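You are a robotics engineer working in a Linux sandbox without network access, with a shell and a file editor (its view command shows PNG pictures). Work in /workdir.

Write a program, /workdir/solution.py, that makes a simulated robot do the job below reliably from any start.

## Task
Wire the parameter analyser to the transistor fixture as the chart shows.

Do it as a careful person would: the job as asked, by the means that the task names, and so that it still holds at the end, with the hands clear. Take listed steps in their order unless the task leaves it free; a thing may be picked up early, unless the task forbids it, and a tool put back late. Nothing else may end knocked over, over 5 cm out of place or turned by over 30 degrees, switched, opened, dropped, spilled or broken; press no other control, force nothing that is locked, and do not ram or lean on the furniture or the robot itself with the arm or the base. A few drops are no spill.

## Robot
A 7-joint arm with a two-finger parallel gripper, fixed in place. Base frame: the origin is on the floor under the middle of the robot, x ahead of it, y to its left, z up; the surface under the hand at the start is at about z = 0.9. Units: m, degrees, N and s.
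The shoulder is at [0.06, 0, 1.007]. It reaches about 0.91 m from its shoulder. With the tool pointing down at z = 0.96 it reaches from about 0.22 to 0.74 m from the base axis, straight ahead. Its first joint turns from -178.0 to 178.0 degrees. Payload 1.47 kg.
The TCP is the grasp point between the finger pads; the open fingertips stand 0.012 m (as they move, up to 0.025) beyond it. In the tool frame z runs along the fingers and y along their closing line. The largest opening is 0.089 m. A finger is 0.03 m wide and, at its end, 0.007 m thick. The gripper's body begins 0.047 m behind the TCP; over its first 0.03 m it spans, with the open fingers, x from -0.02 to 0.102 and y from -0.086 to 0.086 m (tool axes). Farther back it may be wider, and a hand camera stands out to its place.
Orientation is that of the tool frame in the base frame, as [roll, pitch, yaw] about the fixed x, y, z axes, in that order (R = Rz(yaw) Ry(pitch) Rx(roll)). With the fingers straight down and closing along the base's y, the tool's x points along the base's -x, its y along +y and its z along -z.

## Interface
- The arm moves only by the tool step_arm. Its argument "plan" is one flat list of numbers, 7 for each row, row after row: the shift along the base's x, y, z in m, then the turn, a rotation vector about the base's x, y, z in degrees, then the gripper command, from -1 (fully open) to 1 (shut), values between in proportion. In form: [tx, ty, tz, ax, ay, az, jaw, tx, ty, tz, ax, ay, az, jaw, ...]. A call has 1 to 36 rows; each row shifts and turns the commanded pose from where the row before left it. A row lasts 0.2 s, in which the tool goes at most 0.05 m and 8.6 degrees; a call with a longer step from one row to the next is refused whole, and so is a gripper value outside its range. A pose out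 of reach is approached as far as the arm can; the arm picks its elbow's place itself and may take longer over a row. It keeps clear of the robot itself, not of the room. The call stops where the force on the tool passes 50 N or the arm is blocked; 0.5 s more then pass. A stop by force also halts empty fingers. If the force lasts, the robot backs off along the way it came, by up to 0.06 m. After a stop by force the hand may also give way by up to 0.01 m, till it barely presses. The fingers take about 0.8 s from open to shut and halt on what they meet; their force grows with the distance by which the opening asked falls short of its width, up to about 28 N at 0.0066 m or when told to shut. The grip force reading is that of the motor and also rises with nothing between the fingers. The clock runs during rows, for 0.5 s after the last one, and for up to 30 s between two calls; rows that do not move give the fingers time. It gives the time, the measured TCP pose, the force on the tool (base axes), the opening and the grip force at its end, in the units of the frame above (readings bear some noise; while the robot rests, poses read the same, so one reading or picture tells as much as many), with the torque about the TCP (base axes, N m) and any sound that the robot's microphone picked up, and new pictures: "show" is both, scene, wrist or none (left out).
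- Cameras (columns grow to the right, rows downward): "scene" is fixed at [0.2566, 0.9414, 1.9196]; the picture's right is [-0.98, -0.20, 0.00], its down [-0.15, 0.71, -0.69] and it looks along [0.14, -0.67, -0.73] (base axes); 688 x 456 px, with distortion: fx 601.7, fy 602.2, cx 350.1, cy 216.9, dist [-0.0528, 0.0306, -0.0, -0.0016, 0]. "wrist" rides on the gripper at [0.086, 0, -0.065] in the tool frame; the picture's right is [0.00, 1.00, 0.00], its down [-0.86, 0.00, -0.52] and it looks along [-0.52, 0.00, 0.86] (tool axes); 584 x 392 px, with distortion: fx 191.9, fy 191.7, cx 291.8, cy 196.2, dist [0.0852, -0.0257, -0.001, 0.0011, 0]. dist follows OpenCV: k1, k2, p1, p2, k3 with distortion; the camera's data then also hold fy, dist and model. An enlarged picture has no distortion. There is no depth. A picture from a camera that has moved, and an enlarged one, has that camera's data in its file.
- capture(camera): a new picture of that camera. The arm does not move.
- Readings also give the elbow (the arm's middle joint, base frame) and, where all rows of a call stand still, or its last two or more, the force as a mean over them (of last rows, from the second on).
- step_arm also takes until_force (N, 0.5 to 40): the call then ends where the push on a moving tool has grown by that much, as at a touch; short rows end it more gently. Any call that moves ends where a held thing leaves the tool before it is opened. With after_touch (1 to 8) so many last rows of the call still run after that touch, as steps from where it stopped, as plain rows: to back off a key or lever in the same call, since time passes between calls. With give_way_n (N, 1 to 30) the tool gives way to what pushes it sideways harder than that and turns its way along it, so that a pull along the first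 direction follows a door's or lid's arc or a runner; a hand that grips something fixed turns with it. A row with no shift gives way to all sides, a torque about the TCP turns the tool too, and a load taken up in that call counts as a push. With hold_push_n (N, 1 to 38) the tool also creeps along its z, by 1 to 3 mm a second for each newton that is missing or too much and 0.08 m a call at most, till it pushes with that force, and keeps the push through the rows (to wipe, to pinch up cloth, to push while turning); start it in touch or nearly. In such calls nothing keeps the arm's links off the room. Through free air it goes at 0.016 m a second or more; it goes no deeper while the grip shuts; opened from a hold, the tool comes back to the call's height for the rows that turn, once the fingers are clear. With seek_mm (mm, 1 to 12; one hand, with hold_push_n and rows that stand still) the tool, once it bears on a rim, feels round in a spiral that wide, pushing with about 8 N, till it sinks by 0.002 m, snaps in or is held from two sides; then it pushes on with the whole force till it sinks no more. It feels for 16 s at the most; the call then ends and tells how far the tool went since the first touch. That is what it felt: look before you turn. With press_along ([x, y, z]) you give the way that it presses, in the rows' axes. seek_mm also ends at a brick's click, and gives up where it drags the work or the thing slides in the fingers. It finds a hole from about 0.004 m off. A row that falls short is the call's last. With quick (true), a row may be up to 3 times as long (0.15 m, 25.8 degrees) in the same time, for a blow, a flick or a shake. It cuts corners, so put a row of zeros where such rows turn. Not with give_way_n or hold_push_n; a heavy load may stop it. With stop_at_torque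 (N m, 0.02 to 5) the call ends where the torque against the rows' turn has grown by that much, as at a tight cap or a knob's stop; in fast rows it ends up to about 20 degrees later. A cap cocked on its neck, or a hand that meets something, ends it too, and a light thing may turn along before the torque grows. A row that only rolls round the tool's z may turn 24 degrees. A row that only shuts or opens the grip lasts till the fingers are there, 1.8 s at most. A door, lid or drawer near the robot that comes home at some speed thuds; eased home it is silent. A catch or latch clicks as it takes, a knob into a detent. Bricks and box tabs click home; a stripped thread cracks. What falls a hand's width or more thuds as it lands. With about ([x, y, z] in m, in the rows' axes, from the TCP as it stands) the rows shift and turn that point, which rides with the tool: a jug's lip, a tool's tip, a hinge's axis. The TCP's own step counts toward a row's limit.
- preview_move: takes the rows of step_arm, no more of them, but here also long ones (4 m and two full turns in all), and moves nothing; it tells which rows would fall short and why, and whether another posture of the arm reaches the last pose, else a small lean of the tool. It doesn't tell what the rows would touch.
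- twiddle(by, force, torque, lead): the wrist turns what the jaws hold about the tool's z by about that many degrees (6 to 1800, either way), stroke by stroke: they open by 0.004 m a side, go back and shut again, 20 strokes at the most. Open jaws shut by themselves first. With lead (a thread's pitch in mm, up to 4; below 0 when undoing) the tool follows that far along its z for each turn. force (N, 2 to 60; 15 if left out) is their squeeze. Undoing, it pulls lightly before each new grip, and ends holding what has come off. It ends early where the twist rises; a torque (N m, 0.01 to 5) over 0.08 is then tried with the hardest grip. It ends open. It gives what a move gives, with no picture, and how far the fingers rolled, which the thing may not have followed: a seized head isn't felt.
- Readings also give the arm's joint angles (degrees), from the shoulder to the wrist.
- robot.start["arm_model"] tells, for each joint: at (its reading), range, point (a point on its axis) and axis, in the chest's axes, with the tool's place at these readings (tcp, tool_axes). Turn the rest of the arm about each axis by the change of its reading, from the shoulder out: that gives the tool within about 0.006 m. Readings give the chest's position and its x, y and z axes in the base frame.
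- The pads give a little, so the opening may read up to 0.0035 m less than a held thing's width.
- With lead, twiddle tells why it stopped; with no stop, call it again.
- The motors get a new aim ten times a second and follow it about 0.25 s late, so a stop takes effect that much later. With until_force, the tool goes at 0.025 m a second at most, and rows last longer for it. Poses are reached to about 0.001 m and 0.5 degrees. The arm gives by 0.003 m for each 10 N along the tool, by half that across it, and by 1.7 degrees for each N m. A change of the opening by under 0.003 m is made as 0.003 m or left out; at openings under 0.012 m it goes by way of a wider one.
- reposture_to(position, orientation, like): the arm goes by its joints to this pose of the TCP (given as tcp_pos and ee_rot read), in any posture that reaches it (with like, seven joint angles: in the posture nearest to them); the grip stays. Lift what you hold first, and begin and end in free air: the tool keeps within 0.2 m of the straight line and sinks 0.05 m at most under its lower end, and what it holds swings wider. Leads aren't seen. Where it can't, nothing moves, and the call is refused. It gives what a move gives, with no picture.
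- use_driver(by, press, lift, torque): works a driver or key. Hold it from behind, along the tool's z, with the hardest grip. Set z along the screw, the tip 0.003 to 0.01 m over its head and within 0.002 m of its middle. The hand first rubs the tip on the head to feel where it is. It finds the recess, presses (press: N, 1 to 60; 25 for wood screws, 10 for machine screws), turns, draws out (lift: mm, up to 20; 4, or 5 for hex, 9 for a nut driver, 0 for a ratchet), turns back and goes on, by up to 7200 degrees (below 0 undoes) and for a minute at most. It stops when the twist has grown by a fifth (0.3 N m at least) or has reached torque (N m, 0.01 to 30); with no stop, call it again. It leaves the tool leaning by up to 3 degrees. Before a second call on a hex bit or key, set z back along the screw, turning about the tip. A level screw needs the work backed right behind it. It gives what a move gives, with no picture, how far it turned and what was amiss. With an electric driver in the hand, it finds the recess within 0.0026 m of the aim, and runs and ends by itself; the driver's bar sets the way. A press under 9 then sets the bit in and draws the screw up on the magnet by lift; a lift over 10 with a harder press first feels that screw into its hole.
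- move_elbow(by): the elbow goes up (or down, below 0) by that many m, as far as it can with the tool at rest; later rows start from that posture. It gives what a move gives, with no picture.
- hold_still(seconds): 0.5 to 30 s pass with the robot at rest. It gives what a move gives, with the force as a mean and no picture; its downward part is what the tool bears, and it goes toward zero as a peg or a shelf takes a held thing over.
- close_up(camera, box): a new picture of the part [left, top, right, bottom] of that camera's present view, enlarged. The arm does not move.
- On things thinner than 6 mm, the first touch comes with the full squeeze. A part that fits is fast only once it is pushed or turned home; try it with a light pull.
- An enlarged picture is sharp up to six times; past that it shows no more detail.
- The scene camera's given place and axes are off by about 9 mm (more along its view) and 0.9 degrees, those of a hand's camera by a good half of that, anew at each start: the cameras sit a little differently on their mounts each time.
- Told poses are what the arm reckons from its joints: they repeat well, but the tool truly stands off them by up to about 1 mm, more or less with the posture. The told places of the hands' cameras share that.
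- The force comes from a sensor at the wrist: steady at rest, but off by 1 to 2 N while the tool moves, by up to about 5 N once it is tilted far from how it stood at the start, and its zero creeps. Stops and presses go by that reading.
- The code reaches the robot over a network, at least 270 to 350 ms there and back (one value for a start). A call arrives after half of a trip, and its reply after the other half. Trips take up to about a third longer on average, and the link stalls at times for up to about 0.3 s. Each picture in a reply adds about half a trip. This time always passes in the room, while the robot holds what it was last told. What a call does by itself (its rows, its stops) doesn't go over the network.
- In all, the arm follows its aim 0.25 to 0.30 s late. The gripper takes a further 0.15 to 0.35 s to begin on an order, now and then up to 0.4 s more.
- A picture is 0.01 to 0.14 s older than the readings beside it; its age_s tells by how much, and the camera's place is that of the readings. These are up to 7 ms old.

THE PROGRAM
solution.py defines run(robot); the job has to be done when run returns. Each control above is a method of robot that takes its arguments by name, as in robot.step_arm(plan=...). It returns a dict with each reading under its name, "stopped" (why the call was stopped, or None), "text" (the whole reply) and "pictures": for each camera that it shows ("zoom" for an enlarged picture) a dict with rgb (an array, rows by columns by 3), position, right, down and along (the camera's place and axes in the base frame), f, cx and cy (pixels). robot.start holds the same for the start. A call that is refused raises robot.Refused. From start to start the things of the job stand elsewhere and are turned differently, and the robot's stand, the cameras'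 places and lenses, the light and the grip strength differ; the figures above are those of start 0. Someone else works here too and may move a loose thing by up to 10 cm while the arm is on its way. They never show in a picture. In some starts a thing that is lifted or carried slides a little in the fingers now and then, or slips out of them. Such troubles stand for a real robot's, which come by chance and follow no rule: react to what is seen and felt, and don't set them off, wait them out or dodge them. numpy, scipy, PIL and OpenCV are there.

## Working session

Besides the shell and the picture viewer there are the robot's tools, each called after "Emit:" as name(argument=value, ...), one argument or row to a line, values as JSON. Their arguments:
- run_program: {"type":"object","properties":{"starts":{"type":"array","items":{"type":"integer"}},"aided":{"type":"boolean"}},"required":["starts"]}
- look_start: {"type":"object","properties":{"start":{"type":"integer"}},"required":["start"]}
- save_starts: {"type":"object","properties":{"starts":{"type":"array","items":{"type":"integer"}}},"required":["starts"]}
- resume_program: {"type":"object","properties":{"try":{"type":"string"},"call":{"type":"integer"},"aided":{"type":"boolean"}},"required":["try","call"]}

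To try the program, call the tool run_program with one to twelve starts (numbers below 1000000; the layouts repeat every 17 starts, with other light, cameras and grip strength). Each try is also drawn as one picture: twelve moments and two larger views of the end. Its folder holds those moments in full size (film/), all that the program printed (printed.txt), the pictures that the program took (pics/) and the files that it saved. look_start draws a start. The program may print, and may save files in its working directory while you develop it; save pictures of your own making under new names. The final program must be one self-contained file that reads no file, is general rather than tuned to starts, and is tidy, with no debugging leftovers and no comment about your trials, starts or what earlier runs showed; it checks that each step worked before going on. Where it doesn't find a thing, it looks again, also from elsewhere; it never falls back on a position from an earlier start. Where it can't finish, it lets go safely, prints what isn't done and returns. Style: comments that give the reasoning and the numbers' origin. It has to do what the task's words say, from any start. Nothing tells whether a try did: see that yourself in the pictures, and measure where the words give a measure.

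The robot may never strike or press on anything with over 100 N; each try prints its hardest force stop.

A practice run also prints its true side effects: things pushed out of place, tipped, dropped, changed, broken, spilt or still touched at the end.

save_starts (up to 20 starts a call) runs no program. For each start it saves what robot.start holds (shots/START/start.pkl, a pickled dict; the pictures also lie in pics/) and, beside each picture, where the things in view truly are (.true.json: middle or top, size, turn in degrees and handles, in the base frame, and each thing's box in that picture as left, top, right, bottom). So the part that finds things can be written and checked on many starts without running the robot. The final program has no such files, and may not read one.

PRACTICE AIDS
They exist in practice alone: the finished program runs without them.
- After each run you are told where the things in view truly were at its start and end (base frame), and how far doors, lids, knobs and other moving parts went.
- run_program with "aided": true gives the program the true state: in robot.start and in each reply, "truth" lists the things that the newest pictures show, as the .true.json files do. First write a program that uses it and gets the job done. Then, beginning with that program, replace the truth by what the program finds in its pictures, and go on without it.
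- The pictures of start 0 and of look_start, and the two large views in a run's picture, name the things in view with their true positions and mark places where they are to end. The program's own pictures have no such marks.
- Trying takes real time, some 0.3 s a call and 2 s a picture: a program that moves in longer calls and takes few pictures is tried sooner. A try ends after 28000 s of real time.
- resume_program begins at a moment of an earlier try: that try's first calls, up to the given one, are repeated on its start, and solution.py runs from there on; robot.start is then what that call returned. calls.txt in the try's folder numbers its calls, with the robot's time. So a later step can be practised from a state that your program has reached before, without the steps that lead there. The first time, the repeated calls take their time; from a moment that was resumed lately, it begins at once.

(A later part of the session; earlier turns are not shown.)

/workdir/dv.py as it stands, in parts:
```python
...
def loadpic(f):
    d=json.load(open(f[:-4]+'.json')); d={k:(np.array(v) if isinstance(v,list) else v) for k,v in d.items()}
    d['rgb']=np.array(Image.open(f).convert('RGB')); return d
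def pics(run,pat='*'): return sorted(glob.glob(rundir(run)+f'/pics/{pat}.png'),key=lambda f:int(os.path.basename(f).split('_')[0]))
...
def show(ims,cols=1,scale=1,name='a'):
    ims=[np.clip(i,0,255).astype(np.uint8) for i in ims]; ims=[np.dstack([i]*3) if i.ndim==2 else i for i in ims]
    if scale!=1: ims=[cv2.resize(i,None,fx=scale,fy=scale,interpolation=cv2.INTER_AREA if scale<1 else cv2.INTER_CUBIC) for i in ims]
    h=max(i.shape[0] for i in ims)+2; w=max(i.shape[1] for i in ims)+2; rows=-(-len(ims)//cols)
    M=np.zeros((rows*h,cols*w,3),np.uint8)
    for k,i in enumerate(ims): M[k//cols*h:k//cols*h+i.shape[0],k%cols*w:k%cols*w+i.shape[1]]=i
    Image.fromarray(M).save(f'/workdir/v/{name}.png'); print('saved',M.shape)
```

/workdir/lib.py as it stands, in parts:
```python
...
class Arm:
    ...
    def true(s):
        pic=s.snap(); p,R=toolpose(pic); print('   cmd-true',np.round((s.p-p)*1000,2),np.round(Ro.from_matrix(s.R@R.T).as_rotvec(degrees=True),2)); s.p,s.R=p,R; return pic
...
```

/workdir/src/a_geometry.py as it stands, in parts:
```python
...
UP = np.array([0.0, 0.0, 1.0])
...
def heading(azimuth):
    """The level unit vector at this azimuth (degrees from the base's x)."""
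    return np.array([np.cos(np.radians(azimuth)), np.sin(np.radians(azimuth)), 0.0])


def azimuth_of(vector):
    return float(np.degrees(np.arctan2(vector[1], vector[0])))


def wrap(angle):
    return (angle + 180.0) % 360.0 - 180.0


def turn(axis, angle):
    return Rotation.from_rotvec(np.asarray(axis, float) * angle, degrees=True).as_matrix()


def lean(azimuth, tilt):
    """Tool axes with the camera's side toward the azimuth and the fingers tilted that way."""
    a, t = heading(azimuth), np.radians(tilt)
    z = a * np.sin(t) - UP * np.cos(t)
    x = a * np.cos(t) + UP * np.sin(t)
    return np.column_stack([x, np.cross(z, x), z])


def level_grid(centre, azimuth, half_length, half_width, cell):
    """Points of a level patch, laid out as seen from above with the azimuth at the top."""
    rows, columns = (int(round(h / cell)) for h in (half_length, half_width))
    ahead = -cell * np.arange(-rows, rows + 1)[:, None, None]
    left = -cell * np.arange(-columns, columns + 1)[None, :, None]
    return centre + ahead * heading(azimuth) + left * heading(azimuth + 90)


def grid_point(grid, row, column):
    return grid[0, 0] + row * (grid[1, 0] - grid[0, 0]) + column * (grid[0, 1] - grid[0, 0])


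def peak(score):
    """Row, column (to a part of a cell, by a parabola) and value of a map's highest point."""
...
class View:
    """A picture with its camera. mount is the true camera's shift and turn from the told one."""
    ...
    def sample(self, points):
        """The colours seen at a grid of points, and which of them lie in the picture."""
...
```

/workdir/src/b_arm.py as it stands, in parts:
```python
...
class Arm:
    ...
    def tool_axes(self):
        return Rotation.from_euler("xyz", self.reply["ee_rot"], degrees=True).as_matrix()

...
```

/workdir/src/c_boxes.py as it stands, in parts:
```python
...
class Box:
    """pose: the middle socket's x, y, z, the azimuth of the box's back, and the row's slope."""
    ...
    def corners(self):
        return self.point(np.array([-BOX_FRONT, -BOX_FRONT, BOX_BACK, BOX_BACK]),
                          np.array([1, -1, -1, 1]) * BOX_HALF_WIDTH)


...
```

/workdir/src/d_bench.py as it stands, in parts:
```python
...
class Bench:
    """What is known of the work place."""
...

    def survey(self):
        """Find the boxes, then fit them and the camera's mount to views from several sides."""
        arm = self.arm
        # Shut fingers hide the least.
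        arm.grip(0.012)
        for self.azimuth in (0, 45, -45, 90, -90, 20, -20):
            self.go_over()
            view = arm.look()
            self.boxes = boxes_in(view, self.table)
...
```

View /workdir/v/a.png

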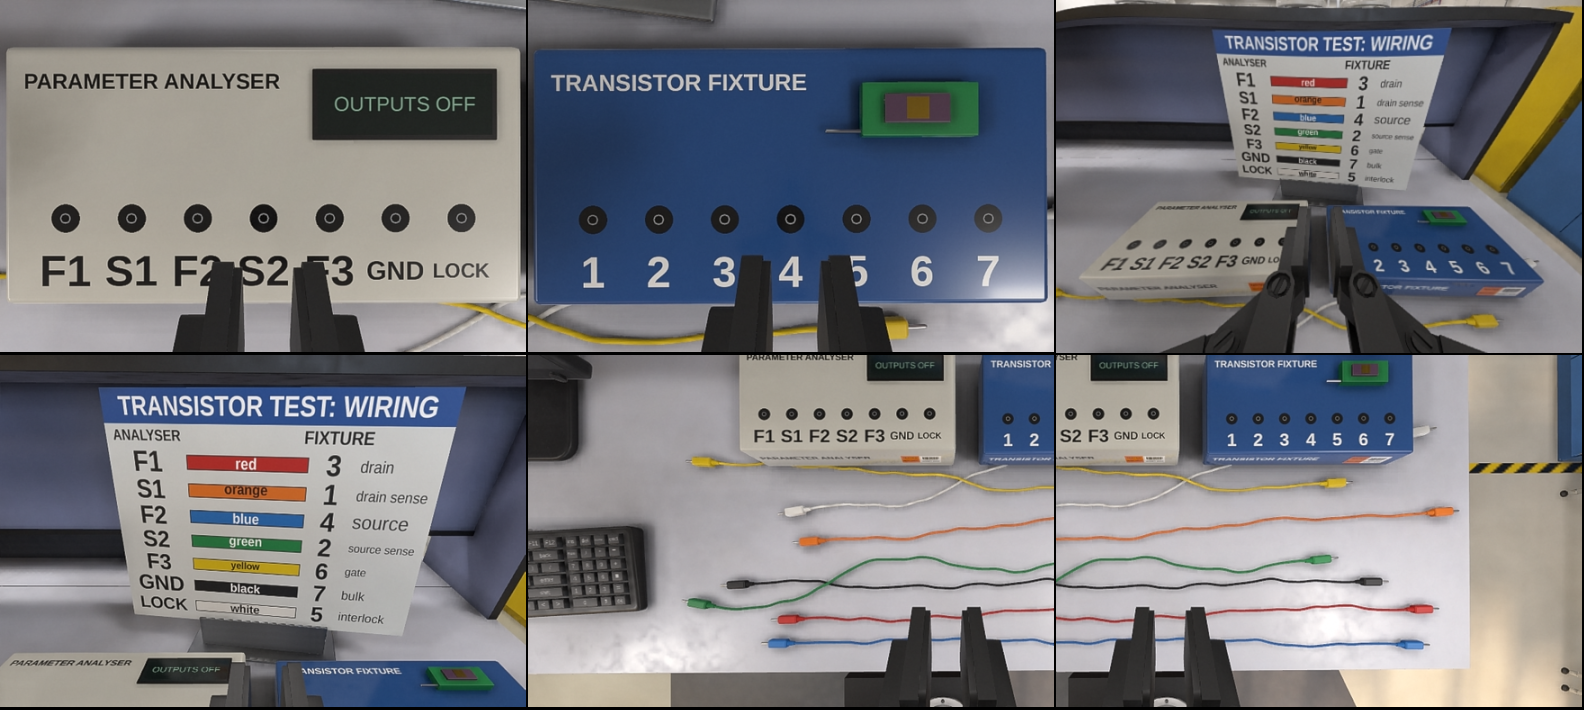

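```bash
cd /workdir; cat > kin.py <<'EOF'
from dv import *
S=pickle.load(open('shots/0/start.pkl','rb')); M=S['arm_model']
CH=np.array(S['chest position']); AT=np.array(M['at']); PT=np.array(M['point']); AX=np.array(M['axis']); AX/=np.linalg.norm(AX,axis=1)[:,None]
LIM=np.array(M['range'])
def fk(q):
    R=np.eye(3); t=CH.copy(); ps=[]; ax=[]
    for k in range(7):
        p=R@PT[k]+t; a=R@AX[k]; ps.append(p); ax.append(a)
        Rk=turn(a,q[k]-AT[k]); R=Rk@R; t=Rk@(t-p)+p
    return R@np.array(M['tcp'])+t, R@np.array(M['tool_axes']).T, np.array(ps), np.array(ax)
def step(q,P,Rt,w=1.0,W=np.ones(7),lam=0.01,q0=None,k0=0):
    for it in range(30):
        p,R,ps,ax=fk(q); e=np.r_[P-p,w*Rotation.from_matrix(Rt@R.T).as_rotvec()]
        if np.abs(e).max()<2e-4 and it>0: break
        J=np.vstack([np.cross(ax,p-ps).T,w*ax.T])*W
        Ji=J.T@np.linalg.inv(J@J.T+lam**2*np.eye(6))
        dq=W*(Ji@e)
        if q0 is not None: dq+=k0*(np.eye(7)-Ji@J)@np.radians(q0-q)
        dq*=min(1,0.2/np.abs(dq).max())
        q=q+np.degrees(dq)
    return q
def follow(q,P,Rt,n=20,**kw):
    p0,R0=fk(q)[:2]; rv=Rotation.from_matrix(Rt@R0.T).as_rotvec(); out=[]
    for s in np.linspace(0,1,n+1)[1:]:
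        q=step(q,p0+s*(P-p0),Rotation.from_rotvec(rv*s).as_matrix()@R0,**kw); out.append(q)
    return np.array(out)
if __name__=='__main__':
    L=np.array([[-1,-7,16,108,-7,48,19],[6,0,-22,109,59,71,-102],[130,-37,-83,156,43,-88,-44],[48,-68,-80,161,2,-30,-69],[38,33,-42,77,144,-59,-95],[-49,60,108,46,99,-91,-175]],float)
    L2=np.array([[0.9,-11.6,-0.6,90.5,-0.4,101.0,0.3],[0.9,-38.4,-0.7,114.5,-0.2,74.2,0.2],[-0.8,-6.2,13.5,123.3,-9.7,32.6,19.8],[-6.6,-13.9,17.5,138.9,-24.3,11.0,34.3],[21.6,2.7,-17.8,106.0,25.1,59.4,-66.8],[25.5,9.4,-4.8,96.0,-24.9,71.9,87.9],[10.3,-0.7,-33.3,116.7,18.9,36.3,-35.9],[13.5,-9.4,-34.9,130.5,35.9,18.3,-53.2],[3.7,23.5,-44.5,82.1,41.0,86.5,-103.7],[40.2,8.6,-58.2,104.8,-12.0,52.4,49.2]])
    for L in (L,L2):
      for a,b in zip(L,L[1:]):
        P,R=fk(b)[:2]; print(np.round(follow(a,P,R)[-1]),b,np.round(P,3))
    print(fk(np.zeros(7))[2])
EOF
python3 kin.py
```

```text
[   5.   -0.  -21.  109.   59.   71. -102.] [   6.    0.  -22.  109.   59.   71. -102.] [0.6   0.031 1.111]
[ -22.  -39.   43.  151.  208.   19. -178.] [130. -37. -83. 156.  43. -88. -44.] [0.5   0.129 1.052]
[ 49. -71. -78. 161.   9. -30. -76.] [ 48. -68. -80. 161.   2. -30. -69.] [ 0.495 -0.215  1.036]
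[ 39.  34. -44.  77. 145. -59. -96.] [ 38.  33. -42.  77. 144. -59. -95.] [ 0.603 -0.117  1.088]
[ -24.   37.   -8.   40.  200.  -75. -209.] [ -49.   60.  108.   46.   99.  -91. -175.] [ 0.61  -0.208  1.116]
[  1. -38.  -1. 114.  -0.  74.   0.] [  0.9 -38.4  -0.7 114.5  -0.2  74.2   0.2] [ 0.421 -0.     1.25 ]
[ -1.  -6.  13. 123. -10.  33.  20.] [ -0.8  -6.2  13.5 123.3  -9.7  32.6  19.8] [0.6   0.11  1.042]
[ -7. -14.  18. 139. -24.  11.  34.] [ -6.6 -13.9  17.5 138.9 -24.3  11.   34.3] [0.579 0.109 1.038]
[ 23.   3. -19. 106.  25.  59. -67.] [ 21.6   2.7 -17.8 106.   25.1  59.4 -66.8] [0.6   0.111 1.051]
[ 27.   9.  -6.  96. -25.  72.  88.] [ 25.5   9.4  -4.8  96.  -24.9  71.9  87.9] [0.599 0.11  1.049]
[ 12.  -1. -35. 117.  19.  36. -36.] [ 10.3  -0.7 -33.3 116.7  18.9  36.3 -35.9] [ 0.6   -0.199  1.04 ]
[ 14.  -9. -35. 131.  36.  18. -53.] [ 13.5  -9.4 -34.9 130.5  35.9  18.3 -53.2] [ 0.58  -0.2    1.041]
[   2.   23.  -42.   82.   40.   86. -103.] [   3.7   23.5  -44.5   82.1   41.    86.5 -103.7] [ 0.599 -0.2    1.05 ]
[ 38.   8. -56. 105. -13.  53.  50.] [ 40.2   8.6 -58.2 104.8 -12.   52.4  49.2] [ 0.6   -0.199  1.051]
[[ 0.0599  0.0001  1.007 ]
 [ 0.0599  0.0001  1.007 ]
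 [ 0.0599  0.0001  1.3   ]
 [ 0.1124  0.0001  1.3   ]
 [ 0.0349  0.0001  1.6425]
 [ 0.0349  0.0001  1.6425]
 [-0.041   0.0001  1.7395]]
```

```bash
cd /workdir; cat > k2.py <<'EOF'
from kin import *
TIP=np.array([0.0133,0,0.0503])
def clear(qs):
    m=9;z=9
    for q in qs:
        ps=fk(q)[2]; e=np.array([ps[2],ps[3]]); m=min(m,np.hypot(e[:,0]+0.09,e[:,1]-0.15).min()); z=min(z,ps[3,2],ps[4,2])
    return m,z
for pick,azp,socks in (((0.33,0.25),90,[(0.625,0.245),(0.625,0.016)]),((0.4,0.5),90,[(0.675,0.345),(0.625,0.016)]),((0.62,0.4),90,[(0.675,0.345),(0.625,0.016)]),((0.28,-0.33),-90,[(0.625,-0.095),(0.625,-0.32)]),((0.4,-0.15),-90,[(0.67,0.01),(0.625,-0.32)]),((0.6,-0.4),-90,[(0.67,0.01),(0.625,-0.32)])):
    P=np.r_[pick,0.927]; R=lean(azp,50)
    q=np.array([azimuth_of(P-heading(azp)*0.15),0,0,100,0,80,-np.sign(azp)*60.]); q=step(q,P+UP*0.1,R)
    g=follow(q,P,R,5); print('pick',pick,np.round(g[-1]),np.round(clear(g),2))
    for s in socks:
        for azi in (140,160,180):
            Ri=lean(np.sign(azp)*azi,-40); Pi=np.r_[s,0.96]-Ri@TIP
            a=follow(q,Pi+[-0.08,0,0.1],Ri,25); b=follow(a[-1],Pi,Ri,8); qs=np.vstack([a,b])
            print('     ',s,azi,np.round(qs[-1]),'margin',round(np.minimum(qs-LIM[:,0],LIM[:,1]-qs).min()),'maxstep',round(np.abs(np.diff(qs,axis=0)).max()),np.round(clear(qs),2))
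EOF
python3 k2.py
```

```text
pick (0.33, 0.25) [  35.  -27.  -11.  160.   66.   44. -116.] [0.22 1.11]
      (0.625, 0.245) 140 [ 25.  19.  15.  95. -49.  67. -81.] margin 31 maxstep 4 [0.2 1.2]
      (0.625, 0.245) 160 [ 21.   9.  13. 110. -49.  46. -96.] margin 30 maxstep 4 [0.2  1.19]
      (0.625, 0.245) 180 [  20.    3.    7.  120.  -43.   26. -119.] margin 30 maxstep 4 [0.2  1.17]
      (0.625, 0.016) 140 [  9.  -1.   3. 122. -48.  43. -96.] margin 30 maxstep 4 [0.18 1.19]
      (0.625, 0.016) 160 [   8.   -6.   -4.  131.  -43.   24. -120.] margin 30 maxstep 4 [0.18 1.17]
      (0.625, 0.016) 180 [  24.   -8.  -23.  137.  -16.   11. -166.] margin 9 maxstep 4 [0.19 1.15]
pick (0.4, 0.5) [  45.   13.    6.  120.   81.   28. -108.] [0.21 1.1 ]
      (0.675, 0.345) 140 [ 49.  43. -10.  59. -34.  75. -91.] margin 62 maxstep 7 [0.21 1.19]
      (0.675, 0.345) 160 [  46.   29.   -9.   83.  -38.   53. -101.] margin 65 maxstep 6 [0.21 1.19]
      (0.675, 0.345) 180 [  41.   21.   -8.   97.  -36.   33. -120.] margin 54 maxstep 6 [0.21 1.17]
      (0.625, 0.016) 140 [ 24.  -1. -12. 122. -48.  43. -96.] margin 56 maxstep 6 [0.2  1.19]
      (0.625, 0.016) 160 [  20.   -6.  -15.  131.  -45.   24. -119.] margin 47 maxstep 6 [0.19 1.17]
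      (0.625, 0.016) 180 [  30.   -9.  -29.  137.  -19.   12. -163.] margin 12 maxstep 5 [0.2  1.15]
pick (0.62, 0.4) [  17.   34.   10.   90.   57.   48. -102.] [0.3 1.1]
      (0.675, 0.345) 140 [ 49.  43. -10.  59. -34.  75. -91.] margin 62 maxstep 4 [0.23 1.19]
      (0.675, 0.345) 160 [  44.   28.   -6.   83.  -39.   53. -101.] margin 73 maxstep 4 [0.22 1.19]
      (0.675, 0.345) 180 [  37.   21.   -3.   97.  -38.   34. -119.] margin 54 maxstep 4 [0.22 1.17]
      (0.625, 0.016) 140 [ 16.  -1.  -4. 122. -48.  43. -96.] margin 55 maxstep 4 [0.19 1.19]
      (0.625, 0.016) 160 [   7.   -6.   -3.  131.  -43.   23. -120.] margin 43 maxstep 3 [0.18 1.17]
      (0.625, 0.016) 180 [  13.   -8.  -11.  137.  -10.   11. -170.] margin 5 maxstep 4 [0.18 1.15]
pick (0.28, -0.33) [-60. -26.  12. 160. -80.  27. 112.] [0.04 1.11]
      (0.625, -0.095) 140 [-23.   4.   1. 116.  47.  50.  90.] margin 27 maxstep 5 [0.03 1.19]
      (0.625, -0.095) 160 [-22.  -3.   7. 126.  47.  31. 109.] margin 27 maxstep 5 [0.03 1.18]
      (0.625, -0.095) 180 [-29.  -6.  19. 133.  31.  15. 144.] margin 27 maxstep 5 [0.03 1.16]
      (0.625, -0.32) 140 [-39.  29.  -7.  80.  45.  74.  81.] margin 28 maxstep 5 [0.04 1.19]
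      (0.625, -0.32) 160 [-36.  18.  -5.  98.  47.  53.  94.] margin 28 maxstep 5 [0.04 1.19]
      (0.625, -0.32) 180 [-34.  11.  -0. 110.  43.  32. 113.] margin 28 maxstep 4 [0.04 1.18]
pick (0.4, -0.15) [-10. -14.  11. 148. -56.  62. 126.] [0.14 1.12]
      (0.67, 0.01) 140 [ -0.   6.  -8. 114.  48.  41. 100.] margin 42 maxstep 4 [0.14 1.19]
      (0.67, 0.01) 160 [  2.   2.  -3. 123.  39.  22. 127.] margin 35 maxstep 3 [0.14 1.17]
      (0.67, 0.01) 180 [-12.   0.  13. 128.  -3.  12. 184.] margin -9 maxstep 4 [0.14 1.15]
      (0.625, -0.32) 140 [-27.  31. -24.  79.  54.  78.  77.] margin 42 maxstep 5 [0.14 1.21]
      (0.625, -0.32) 160 [-19.  19. -25.  97.  54.  57.  90.] margin 42 maxstep 5 [0.14 1.2 ]
      (0.625, -0.32) 180 [-14.  12. -22. 110.  49.  35. 110.] margin 42 maxstep 5 [0.14 1.18]
pick (0.6, -0.4) [-18.  30.  -9.  95. -59.  47. 104.] [0.33 1.1 ]
      (0.67, 0.01) 140 [-15.   6.   8. 114.  46.  40. 101.] margin 62 maxstep 4 [0.16 1.19]
      (0.67, 0.01) 160 [ -9.   2.   8. 123.  38.  21. 127.] margin 38 maxstep 4 [0.14 1.17]
      (0.67, 0.01) 180 [-14.   0.  15. 128.  -3.  12. 184.] margin -9 maxstep 5 [0.14 1.15]
      (0.625, -0.32) 140 [-47.  29.   4.  80.  40.  71.  83.] margin 79 maxstep 4 [0.29 1.2 ]
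      (0.625, -0.32) 160 [-41.  17.   1.  98.  45.  52.  95.] margin 77 maxstep 4 [0.23 1.19]
      (0.625, -0.32) 180 [-33.  11.  -2. 110.  44.  32. 113.] margin 56 maxstep 4 [0.19 1.18]
```

```bash
cd /workdir; cat >> dv.py <<'EOF'
import re,ast
def survey012(s):
    d=glob.glob(f'/workdir/runs/012_start{s}')[0]; t=open(d+'/printed.txt').read()
    mount=np.array(ast.literal_eval(re.search(r'mount (\[.*\])',t).group(1))); b=ast.literal_eval(re.search(r'boxes (\[\[.*\]\])',t).group(1))
    boxes=[Box('analyser',.07,b[0]),Box('fixture',.055,b[1])]
    fs=sorted(glob.glob(d+'/pics/*.png'))
    return mount,boxes,[View(loadpic(f),mount) for f in fs[2:]]
def truth(s):
    out={}
    for cam in ('scene','wrist'):
        for t in json.load(open(f'/workdir/shots/{s}/pics/000_{cam}.true.json'))['things']:
            if 'plug' in t['name']: out[(t['name'].split()[0],tuple(t['centre']))]=(t['name'].split()[0],np.array(t['centre']),t['yaw']+90)
    return list(out.values())
EOF
python3 -c "
from dv import *
ims=[]
for s in range(12):
    mount,boxes,V=survey012(s); az=azimuth_of(heading(boxes[0].azimuth)+heading(boxes[1].azimuth))
    g=level_grid(heading(az)*0.48+UP*0.9065,az,0.28,0.6,0.0015)
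    c,seen=V[-3].sample(g)
    for v in V[-2:]:
        c2,s2=v.sample(g); c[s2]=c2[s2]
    ims.append(c)
    tab=np.median(c[130:300,200:600].reshape(-1,3),0); row={}
    for name,p,a in truth(s):
        gg=level_grid(p,a,0.008,0.003,0.001); 
        for v in V[-2:]:
            cc,ss=v.sample(gg)
            if ss.all(): row[name]=np.round(np.median(cc.reshape(-1,3),0)/tab,2)
    print(s,tab,*[k[0]+str(v) for k,v in sorted(row.items())])
show(ims[2:10],2,1)"
```

```text
0 [190. 185. 189.] b[0.48 0.77 1.09] g[0.44 0.84 0.54] o[1.24 0.68 0.29] r[1.13 0.48 0.45] y[1.1  0.95 0.22]
1 [175. 164. 155.] b[0.52 0.78 1.09] g[0.51 0.86 0.59] o[1.08 0.57 0.23] r[1.09 0.46 0.43] y[1.17 1.02 0.23]
2 [157. 157. 155.] b[0.48 0.75 1.05] g[0.32 0.74 0.44] o[1.21 0.66 0.3 ] r[1.06 0.47 0.44] y[1.1  0.94 0.19]
3 [158. 162. 168.] b[0.5  0.77 1.07] g[0.37 0.78 0.48] o[1.2  0.65 0.29] r[1.06 0.44 0.42] y[1.15 0.98 0.2 ]
4 [165. 168. 174.] b[0.49 0.75 1.04] g[0.33 0.74 0.44] o[1.19 0.65 0.31] r[1.06 0.45 0.43] y[1.13 0.97 0.25]
5 [176. 174. 174.] b[0.55 0.82 1.14] g[0.43 0.86 0.53] o[1.29 0.75 0.36] r[1.19 0.57 0.55] y[1.23 1.07 0.23]
6 [147. 148. 148.] b[0.51 0.77 1.08] g[0.36 0.78 0.48] o[1.22 0.66 0.28] r[1.08 0.47 0.44] y[1.1  0.95 0.22]
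7 [181. 181. 189.] b[0.53 0.78 1.08] g[0.36 0.78 0.48] o[1.25 0.7  0.35] r[1.09 0.46 0.43] y[1.13 0.98 0.21]
8 [161. 167. 174.] b[0.5  0.77 1.07] g[0.35 0.78 0.47] o[1.25 0.7  0.33] r[1.08 0.43 0.41] y[1.12 0.96 0.19]
9 [170. 166. 174.] b[0.44 0.73 1.08] g[0.42 0.84 0.53] o[1.26 0.7  0.34] r[1.09 0.4  0.37] y[1.14 0.99 0.25]
10 [157. 157. 158.] b[0.52 0.77 1.07] g[0.48 0.85 0.57] o[1.25 0.7  0.35] r[1.11 0.52 0.49] y[0.99 0.85 0.16]
11 [156. 158. 158.] b[0.52 0.78 1.08] g[0.37 0.8  0.47] o[1.28 0.68 0.3 ] r[1.13 0.51 0.47] y[1.1  0.96 0.17]
saved (1508, 1606, 3)
```

View /workdir/v/a.png

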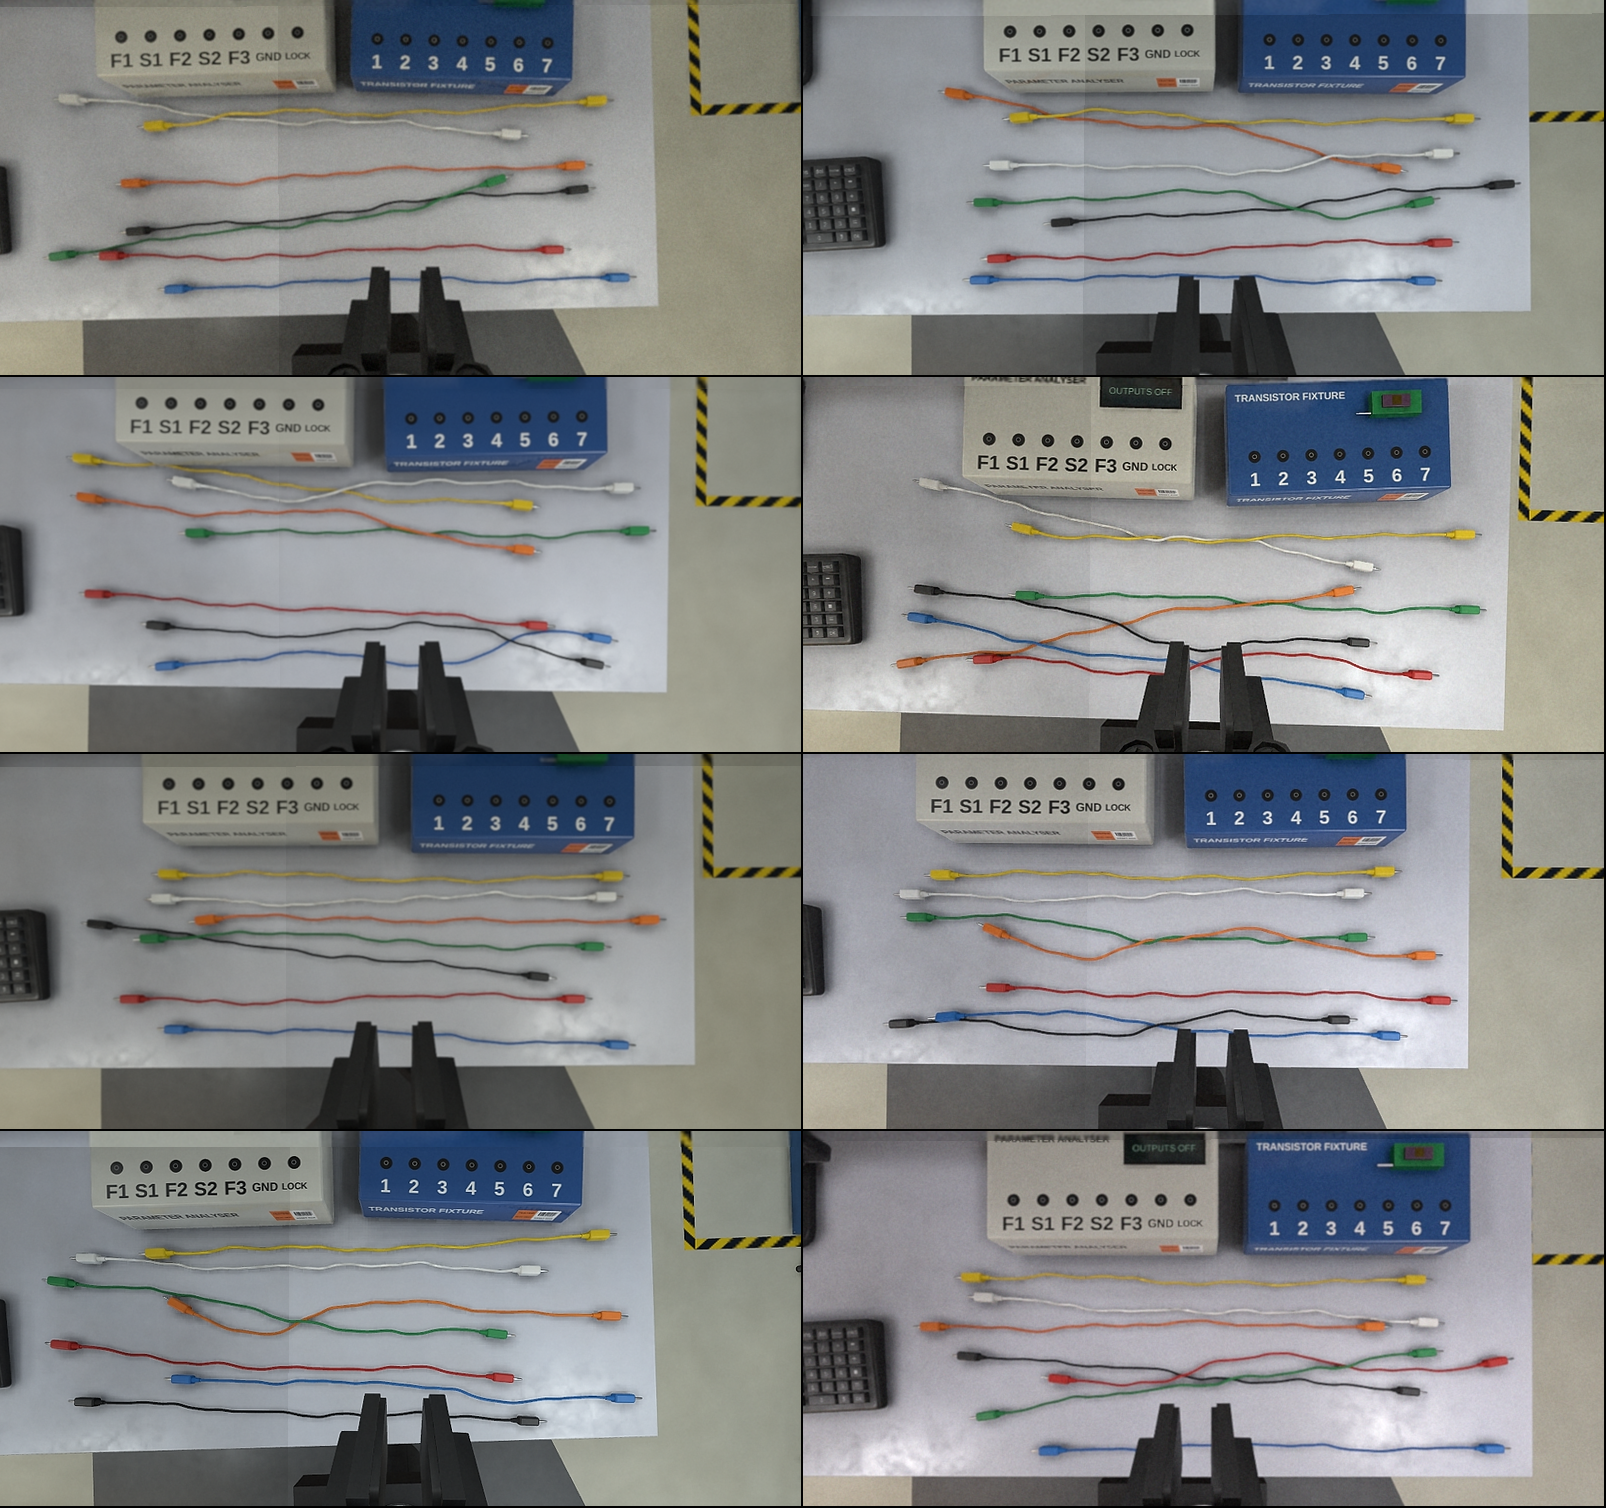

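```bash
cd /workdir
ls runs/004_start1/pics runs/005_start1/pics runs/006_start1/pics | grep png | tr '\n' ' '; python3 -c "
from dv import *
fs=[f for r in (4,5,6) for f in pics(r,'*zoom')]
fs=[f for f in fs if np.array(json.load(open(f[:-4]+'.json'))['position'])[2]<1.3]
print([f[14:] for f in fs])
show([loadpic(f)['rgb'] for f in fs[1:10]],3,0.8)"
```

```text
000_scene.png 000_wrist.png 005_wrist.png 006_scene.png 007_zoom.png 009_wrist.png 010_zoom.png 013_wrist.png 015_wrist.png 016_zoom.png 018_wrist.png 019_zoom.png 022_wrist.png 023_zoom.png 024_zoom.png 026_wrist.png 027_zoom.png 029_zoom.png 031_wrist.png 032_zoom.png 033_zoom.png 036_wrist.png 037_zoom.png 038_zoom.png 039_scene.png 040_scene.png 041_wrist.png 043_wrist.png 045_wrist.png 046_scene.png 047_zoom.png 051_zoom.png 057_zoom.png 063_zoom.png 064_zoom.png 067_zoom.png 069_wrist.png 070_zoom.png 071_scene.png 041_scene.png 042_wrist.png 044_wrist.png 048_wrist.png 052_wrist.png 057_wrist.png 062_wrist.png 067_wrist.png 071_wrist.png 076_wrist.png 081_wrist.png 086_wrist.png 090_wrist.png 095_wrist.png 100_wrist.png 105_wrist.png 109_wrist.png 114_wrist.png 116_scene.png 117_zoom.png 121_wrist.png 122_zoom.png 125_wrist.png 127_wrist.png 129_wrist.png 131_wrist.png 134_wrist.png 136_wrist.png 138_wrist.png 140_wrist.png 143_wrist.png 145_wrist.png 147_wrist.png 149_wrist.png 151_wrist.png 154_wrist.png 155_zoom.png ['004_start1/pics/007_zoom.png', '004_start1/pics/010_zoom.png', '004_start1/pics/023_zoom.png', '004_start1/pics/027_zoom.png', '004_start1/pics/032_zoom.png', '004_start1/pics/037_zoom.png', '005_start1/pics/047_zoom.png', '005_start1/pics/051_zoom.png', '005_start1/pics/057_zoom.png', '005_start1/pics/063_zoom.png', '005_start1/pics/067_zoom.png', '006_start1/pics/117_zoom.png', '006_start1/pics/122_zoom.png',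 '006_start1/pics/155_zoom.png']
saved (945, 1407, 3)
```

View /workdir/v/a.png

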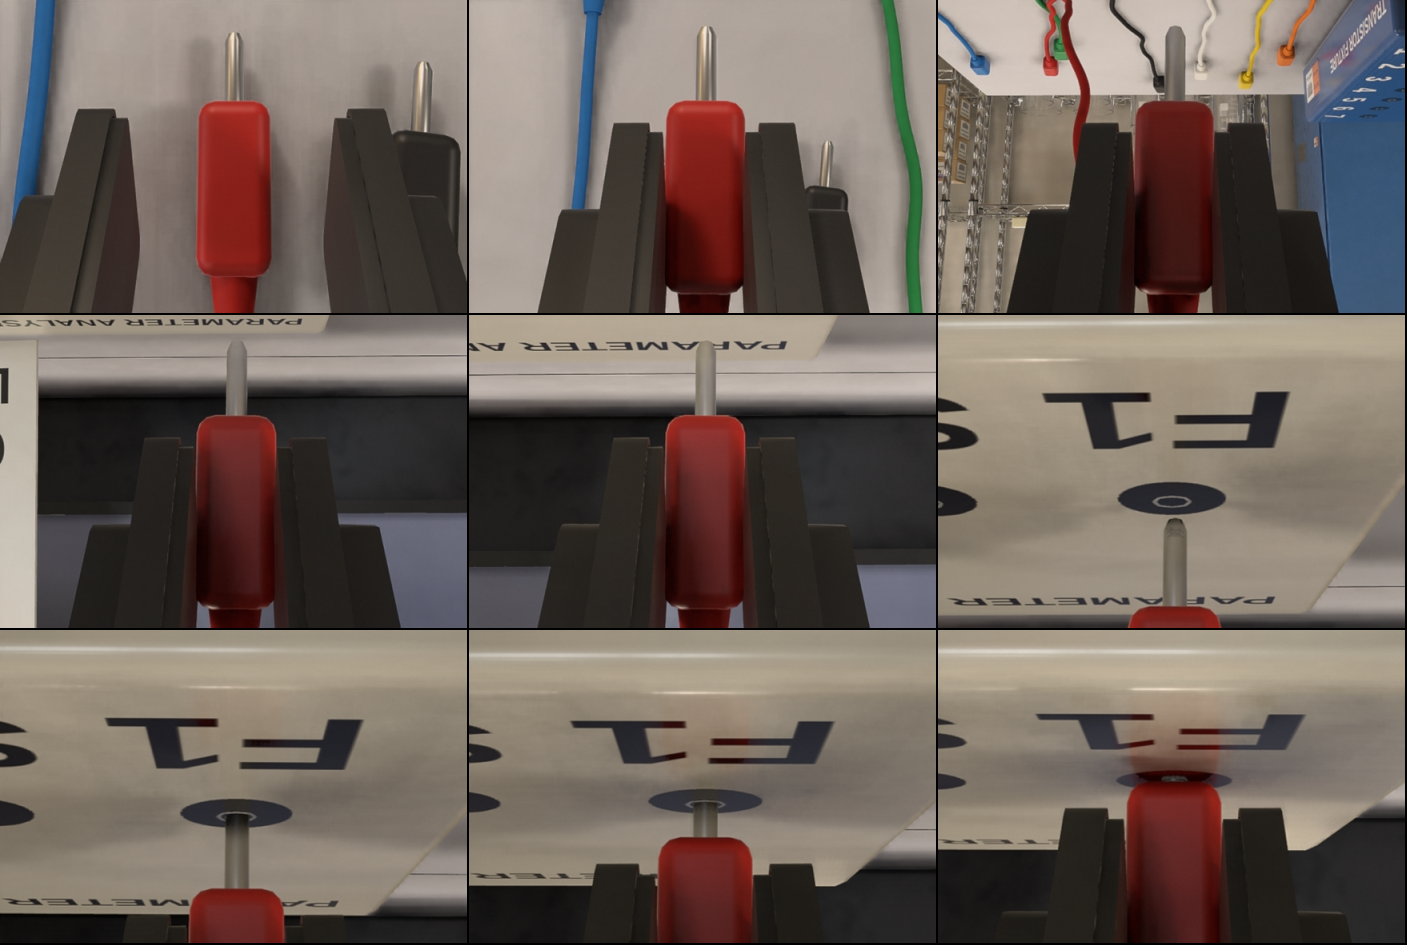

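```bash
cd /workdir; cat > src/e_plugs.py <<'EOF'
# ---------------------------------------------------------------- finding plugs

# A plug along its pin, from its middle: the relief's end, the body's two ends, the pin's tip.
RELIEF_END, BODY_REAR, BODY_FRONT, PIN_TIP = -0.026, -0.0155, 0.0135, 0.028
PLUG_WIDTH, CORD_WIDTH = 0.013, 0.0036
# Hues (degrees) of the insulation, with the grey table as white, and how far each may stray.
HUES = {"red": (2, 13), "orange": (25, 13), "yellow": (52, 16), "green": (137, 35), "blue": (212, 25)}
COLOURS = (*HUES, "black", "white")


class Plug:
    """A plug that lies flat: its middle, the azimuth of its pin, and how well it matched."""

    def __init__(self, centre, azimuth, score):
        self.centre, self.azimuth, self.score = centre, azimuth, score

    def point(self, along):
        return self.centre + along * heading(self.azimuth)

    def local(self, points):
        offset = points - self.centre
        return offset @ heading(self.azimuth), offset @ heading(self.azimuth + 90)


def hue_and_chroma(tone):
    """These two stay as they are under a white highlight."""
    x = tone[..., 0] - (tone[..., 1] + tone[..., 2]) / 2
    y = (tone[..., 1] - tone[..., 2]) * np.sqrt(3) / 2
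    return np.degrees(np.arctan2(y, x)), np.hypot(x, y)


def ramp(values, zero_at, one_at):
    return np.clip((values - zero_at) / (one_at - zero_at), 0, 1)


class Patch:
    """A level patch as seen from above, pieced from views; tone is the colour over the table's."""

    def __init__(self, views, grid, hidden):
        self.grid = grid
        self.cell = float(np.linalg.norm(grid[0, 1] - grid[0, 0]))
        self.azimuth = azimuth_of(grid[0, 0] - grid[1, 0])
        self.tone = np.ones(grid.shape, np.float32)
        self.seen = np.zeros(grid.shape[:2], bool)
        for view in views:
            colours, seen = view.sample(grid)
            seen &= ~hidden(view, grid)
            if seen.sum() > 100:
                # Each picture has its own exposure. The table is most of its lighter half.
                light = colours[seen & (colours.sum(-1) >= np.median(colours[seen].sum(-1)))]
                self.tone[seen] = colours[seen] / np.percentile(light, 30, axis=0)
                self.seen |= seen
        # The table's own shading and glare: a median over 5 cm, more than any plug covers.
        coarse = cv2.resize(self.tone, None, fx=self.cell / 0.004, fy=self.cell / 0.004, interpolation=cv2.INTER_AREA)
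        coarse = cv2.medianBlur(np.uint8(np.clip(coarse * 150, 0, 255)), 13)
        self.ground = cv2.resize(np.float32(coarse) / 150, grid.shape[1::-1], interpolation=cv2.INTER_LINEAR)

    def paint(self, colour):
        """How much each cell has this colour: 1 on a lead, 0 on the table."""
        tone = cv2.GaussianBlur(self.tone, (0, 0), max(0.0005 / self.cell, 0.5))
        hue, chroma = hue_and_chroma(tone)
        grey = ramp(chroma, 0.3, 0.18)
        if colour in HUES:
            middle, spread = HUES[colour]
            amount = ramp(np.abs(wrap(hue - middle)), spread, 0.6 * spread) * ramp(chroma, 0.12, 0.35)
        elif colour == "black":
            amount = grey * ramp(tone.mean(-1) / self.ground.mean(-1).clip(0.6), 0.78, 0.55)
        else:
            # White is only a seventh lighter than the table and a little warmer; the shadow
            # round it counts against the surroundings and so helps.
            step = tone - self.ground
            amount = grey * np.clip((step.mean(-1) + step[..., 0] - step[..., 2]) / 0.2, -0.4, 1)
        return np.float32(amount * self.seen)

    def anything(self):
        """How much each cell is covered by a lead of whatever colour."""
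        return np.max([self.paint(colour) for colour in COLOURS], axis=0)


def plug_filter(cell, angle, blur):
    """Weights that sum to about 1 on a plug's paint; angle is the pin's, from the patch's top."""
    reach = int(0.044 / cell)
    down, right = cell * np.mgrid[-reach:reach + 1, -reach:reach + 1]
    c, s = np.cos(np.radians(angle)), np.sin(np.radians(angle))
    along, aside = -down * c - right * s, np.abs(down * s - right * c)
    half = PLUG_WIDTH / 2

    def zone(rear, front, inner, outer):
        inside = np.minimum(np.minimum(along - rear, front - along), np.minimum(aside - inner, outer - aside))
        weights = np.clip(inside / cell + 0.5, 0, 1)
        return weights / weights.sum()

    body = zone(BODY_REAR, BODY_FRONT, -1, half) * 0.75
    # The relief and the cord share the body's colour and the pin doesn't: that tells the ends apart.
    cord = zone(RELIEF_END - 0.012, BODY_REAR, -1, 0.0025) * 0.25
    flanks = zone(BODY_REAR, BODY_FRONT, half + blur, half + blur + 0.004) * 0.7
    nose = zone(BODY_FRONT + blur, BODY_FRONT + blur + 0.008, -1, half) * 0.25
    shoulders = zone(BODY_REAR - blur - 0.008, BODY_REAR - blur, 0.0045, half + 0.003) * 0.2
    return np.float32(body + cord - flanks - nose - shoulders)


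def find_plugs(patch, colour, blur, least=0.42):
    """The plugs of this colour in a patch, best first. blur is the doubt about their outline."""
    paint = patch.paint(colour)
    best, angles = np.full(paint.shape, -1.0), np.zeros(paint.shape)
    for angle in range(0, 360, 10):
        score = cv2.filter2D(paint, -1, plug_filter(patch.cell, angle, blur), borderType=cv2.BORDER_CONSTANT)
        angles[score > best] = angle
        best = np.maximum(best, score)
    # A real plug lies on something that is no darker than a shaded table, unlike a key or a sign.
    best *= ramp(patch.ground.mean(-1), 0.5, 0.65)
    tops = np.argwhere((best == ndimage.maximum_filter(best, int(0.025 / patch.cell))) & (best > least))
    plugs = []
    margin, slack = int(0.044 / patch.cell), int(np.ceil(0.003 / patch.cell))
    padded = np.pad(paint, margin + slack)
    for row, column in tops:
        window = padded[row:row + 2 * (margin + slack) + 1, column:column + 2 * (margin + slack) + 1]
        fits = [(peak(cv2.matchTemplate(window, plug_filter(patch.cell, angle, blur), cv2.TM_CCORR)), angle)
                for angle in angles[row, column] + np.arange(-9, 9.1, 1.5)]
        (down, right, _), angle = max(fits, key=lambda fit: fit[0][2])
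        centre = grid_point(patch.grid, row + down - slack, column + right - slack)
        plugs.append(Plug(centre, wrap(patch.azimuth + angle), float(best[row, column])))
    return sorted(plugs, key=lambda plug: -plug.score)


EOF
cat > src/bb_hand.py <<'EOF'
EOF
rm src/bb_hand.py
cat >> src/b_arm.py <<'EOF'
def hand_blocks(opening):
    """The hand as blocks (x, y and z ranges in the tool frame), measured from pictures of it."""
    w = opening / 2
    finger = [(-0.016, 0.016, w, w + 0.007, -0.021, 0.024),
              (-0.008, 0.008, w, w + 0.014, -0.021, 0.013),
              (-0.014, 0.014, w, w + 0.018, -0.030, -0.016),
              (-0.007, 0.007, w, w + 0.035, -0.046, -0.028),
              (-0.008, 0.008, w, w + 0.053, -0.068, -0.042)]
    body = [(-0.025, 0.025, -0.053, 0.053, -0.080, -0.047),
            (-0.038, 0.038, -0.053, 0.053, -0.155, -0.080),
            (-0.058, -0.035, -0.013, 0.013, -0.126, -0.086),
            (0.020, 0.102, -0.020, 0.020, -0.095, -0.050),
            (-0.050, 0.050, -0.050, 0.050, -0.300, -0.155)]
    return finger + [(x0, x1, -y1, -y0, z0, z1) for x0, x1, y0, y1, z0, z1 in finger] + body


def block_points(block, spacing):
    spans = [np.linspace(low, high, int((high - low) / spacing) + 2) for low, high in np.reshape(block, (3, 2))]
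    return np.stack(np.meshgrid(*spans), -1).reshape(-1, 3)


EOF
python3 - <<'EOF'
import re
s=open('/workdir/src/d_bench.py').read()
s=s.replace('''    def survey(self):''','''    def hidden(self, view, points):
        """Which of these points the view can't see for the fingers or the boxes."""
        solids = [view.tcp + block_points(block, 1.0) @ view.tool_axes.T
                  for block in hand_blocks(self.arm.width)[:11]]
        if points[0, 0, 2] < self.table + 0.03:
            solids += [np.vstack([box.corners(), box.corners() - UP * box.height]) for box in self.boxes]
        # Outlines are drawn in an ideal camera, where edges stay straight.
        size, focal = 1400, 350.0

        def ideal(places):
            local = (places - view.place) @ view.axes
            return local[..., :2] / np.maximum(local[..., 2:], 0.005) * focal + size / 2

        cover = np.zeros((size, size), np.uint8)
        for solid in solids:
            cv2.fillConvexPoly(cover, cv2.convexHull(np.int32(np.rint(ideal(solid)))), 1)
        pixels = np.float32(ideal(points))
        return cv2.remap(cv2.dilate(cover, np.ones((3, 3))), pixels[..., 0], pixels[..., 1], cv2.INTER_NEAREST) > 0

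    def survey(self):''')
open('/workdir/src/d_bench.py','w').write(s)
EOF
cat > t_find.py <<'EOF'
from dv import *
import time,types
ims=[]
for s in range(12):
    mount,boxes,V=survey012(s); az=azimuth_of(heading(boxes[0].azimuth)+heading(boxes[1].azimuth))
    b=Bench(types.SimpleNamespace(width=0.012)); b.boxes=boxes; b.azimuth=az
    g=level_grid(heading(az)*0.5+UP*0.9065,az,0.33,0.62,0.0015)
    t=time.time(); P=Patch(V[-3:],g,b.hidden); T=truth(s); line=f'{s} '; im=np.clip(P.tone*170,0,255).astype(np.uint8).copy()
    for c in COLOURS:
        ps=find_plugs(P,c,0.002,0.3); line+=f' {c[:3]}:'
        for p in ps[:4]:
            e=[(np.linalg.norm((p.centre-x)[:2]),wrap(p.azimuth-a)) for n,x,a in T if n==c]
            e=min(e) if e else None
            line+=f'{p.score:.2f}'+(f'({e[0]*1000:.0f},{e[1]:.0f})' if e and e[0]<0.02 else '')+' '
            f=lambda X:(int((g[0,0]-X)@heading(az+90)/0.0015),int((g[0,0]-X)@heading(az)/0.0015))
            cv2.arrowedLine(im,f(p.centre),f(p.point(0.05)),(255,0,255),1); cv2.putText(im,f'{c[:3]}{p.score:.2f}',f(p.centre+heading(az)*0.012),0,0.35,(0,0,0))
    print(line,round(time.time()-t,1)); ims.append(im)
show([ims[k] for k in (0,1,5,10)],2)
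EOF
python3 t_find.py
```

```text
0  red:0.93(4,-1) 0.92(0,2) 0.46 0.45  ora:0.92(0,-1) 0.88(5,0) 0.46 0.45  yel:0.93(2,-1) 0.85(1,-2) 0.69 0.68  gre:0.70(1,-0) 0.56(1,1)  blu:0.92(0,-1) 0.89(4,-1) 0.43 0.42  bla:0.91 0.91 0.55 0.54  whi:1.25 0.86 0.59 0.56  5.0
1  red:0.94(2,1) 0.93(3,-0) 0.48 0.47  ora:0.93(1,0) 0.93(2,-1) 0.48 0.47  yel:0.92(3,-0) 0.92(1,-2) 0.70 0.70  gre:0.64(2,-3) 0.58(2,1)  blu:0.92(2,2) 0.86(2,-3) 0.43 0.41  bla:0.89 0.82 0.54 0.53  whi:1.23 1.19 0.88 0.67  5.1
2  red:0.91(2,-1) 0.89(2,1) 0.34 0.33  ora:0.90(2,-1) 0.90(2,2)  yel:0.86(1,-3) 0.85(2,0) 0.80 0.71  gre:0.71(1,-0) 0.42(3,-0)  blu:0.88(3,-0) 0.87(1,-0) 0.36 0.33  bla:0.87 0.85 0.66 0.59  whi:1.14 1.02 0.86 0.61  4.6
3  red:0.93(3,-1) 0.90(3,2) 0.45 0.45  ora:0.91(3,-2) 0.90(1,3) 0.52 0.52  yel:0.87(2,0) 0.86(3,1) 0.71 0.70  gre:0.76(2,-1) 0.62(3,-2)  blu:0.91(4,1) 0.88(3,-2) 0.45 0.34  bla:0.89 0.81 0.67 0.52  whi:1.24 1.23 0.90 0.61  5.2
4  red:0.90(2,1) 0.89(2,0) 0.36 0.34  ora:0.89(2,1) 0.88(2,-0) 0.44 0.41  yel:0.87(2,-1) 0.84(2,1) 0.79 0.69  gre:0.77(3,-0) 0.65(1,-0)  blu:0.89(3,1) 0.83(1,2) 0.34 0.31  bla:0.90 0.83 0.56 0.54  whi:1.32 1.26 0.81 0.66  5.2
5  red:0.91(2,-0) 0.91(2,2) 0.49 0.47  ora:0.96(1,-0) 0.93(3,1) 0.49 0.49  yel:0.90(3,-1) 0.88(2,-2) 0.80 0.70  gre:0.79(3,-1) 0.74(2,-2)  blu:0.91(1,-2) 0.89(3,-0) 0.44 0.43  bla:0.89 0.89 0.81 0.60  whi:1.20 1.15 0.83 0.73  5.2
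6  red:0.93(2,-0) 0.91(3,-0) 0.35 0.34  ora:0.91(2,0) 0.88(1,-0)  yel:0.92(1,1) 0.88(2,-2) 0.78 0.70  gre:0.72(2,2) 0.59(2,1)  blu:0.90(2,0) 0.85(2,-3) 0.32  bla:0.88 0.87 0.67 0.51  whi:1.34 1.22 0.67 0.65  5.0
7  red:0.94(3,1) 0.92(0,1) 0.47 0.45  ora:0.94(3,1) 0.92(1,2) 0.48 0.47  yel:0.91(2,-1) 0.90(1,-1) 0.78 0.70  gre:0.78(2,1) 0.66(2,-2)  blu:0.88(2,-2) 0.85(3,0) 0.46 0.45  bla:0.91 0.87 0.68 0.59  whi:1.24 1.19 0.79 0.53  5.6
8  red:0.89(0,-1) 0.85(3,2) 0.46 0.45  ora:0.93(3,1) 0.91(2,2) 0.49 0.49  yel:0.87(2,-3) 0.85(2,0) 0.74 0.69  gre:0.82(1,0) 0.73(4,-4)  blu:0.92(3,-0) 0.90(2,-1) 0.47 0.46  bla:0.90 0.89 0.70 0.61  whi:1.27 1.16 0.87 0.84  5.6
9  red:0.91(4,-3) 0.88(1,1) 0.46 0.45  ora:0.90(2,1) 0.89(3,-0)  yel:0.93(2,-0) 0.90(2,-3) 0.70 0.70  gre:0.68(2,1) 0.56(2,1)  blu:0.88(1,3) 0.88(4,-3)  bla:0.88 0.85 0.59 0.57  whi:1.26 1.21 0.81 0.70  5.2
10  red:0.92(2,-2) 0.87(3,1) 0.46 0.43  ora:0.95(2,1) 0.92(5,-0) 0.48 0.46  yel:0.90(2,-1) 0.78(7,3) 0.70 0.70  gre:0.64(3,-4) 0.61(3,-0)  blu:0.87(3,-1) 0.84(3,1) 0.41 0.31  bla:0.94 0.85 0.59 0.59  whi:1.25 1.07 0.81 0.78  4.4
11  red:0.92(1,-1) 0.90(3,1) 0.45 0.45  ora:0.93(1,1) 0.89(2,2) 0.47 0.47  yel:0.82(2,1) 0.80(2,-3) 0.79 0.71  gre:0.78(0,2) 0.70(2,-0)  blu:0.92(0,-1) 0.92(2,0) 0.43 0.37  bla:0.92 0.91 0.62 0.61  whi:1.27 1.22 0.76 0.65  4.6
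saved (886, 1658, 3)
```

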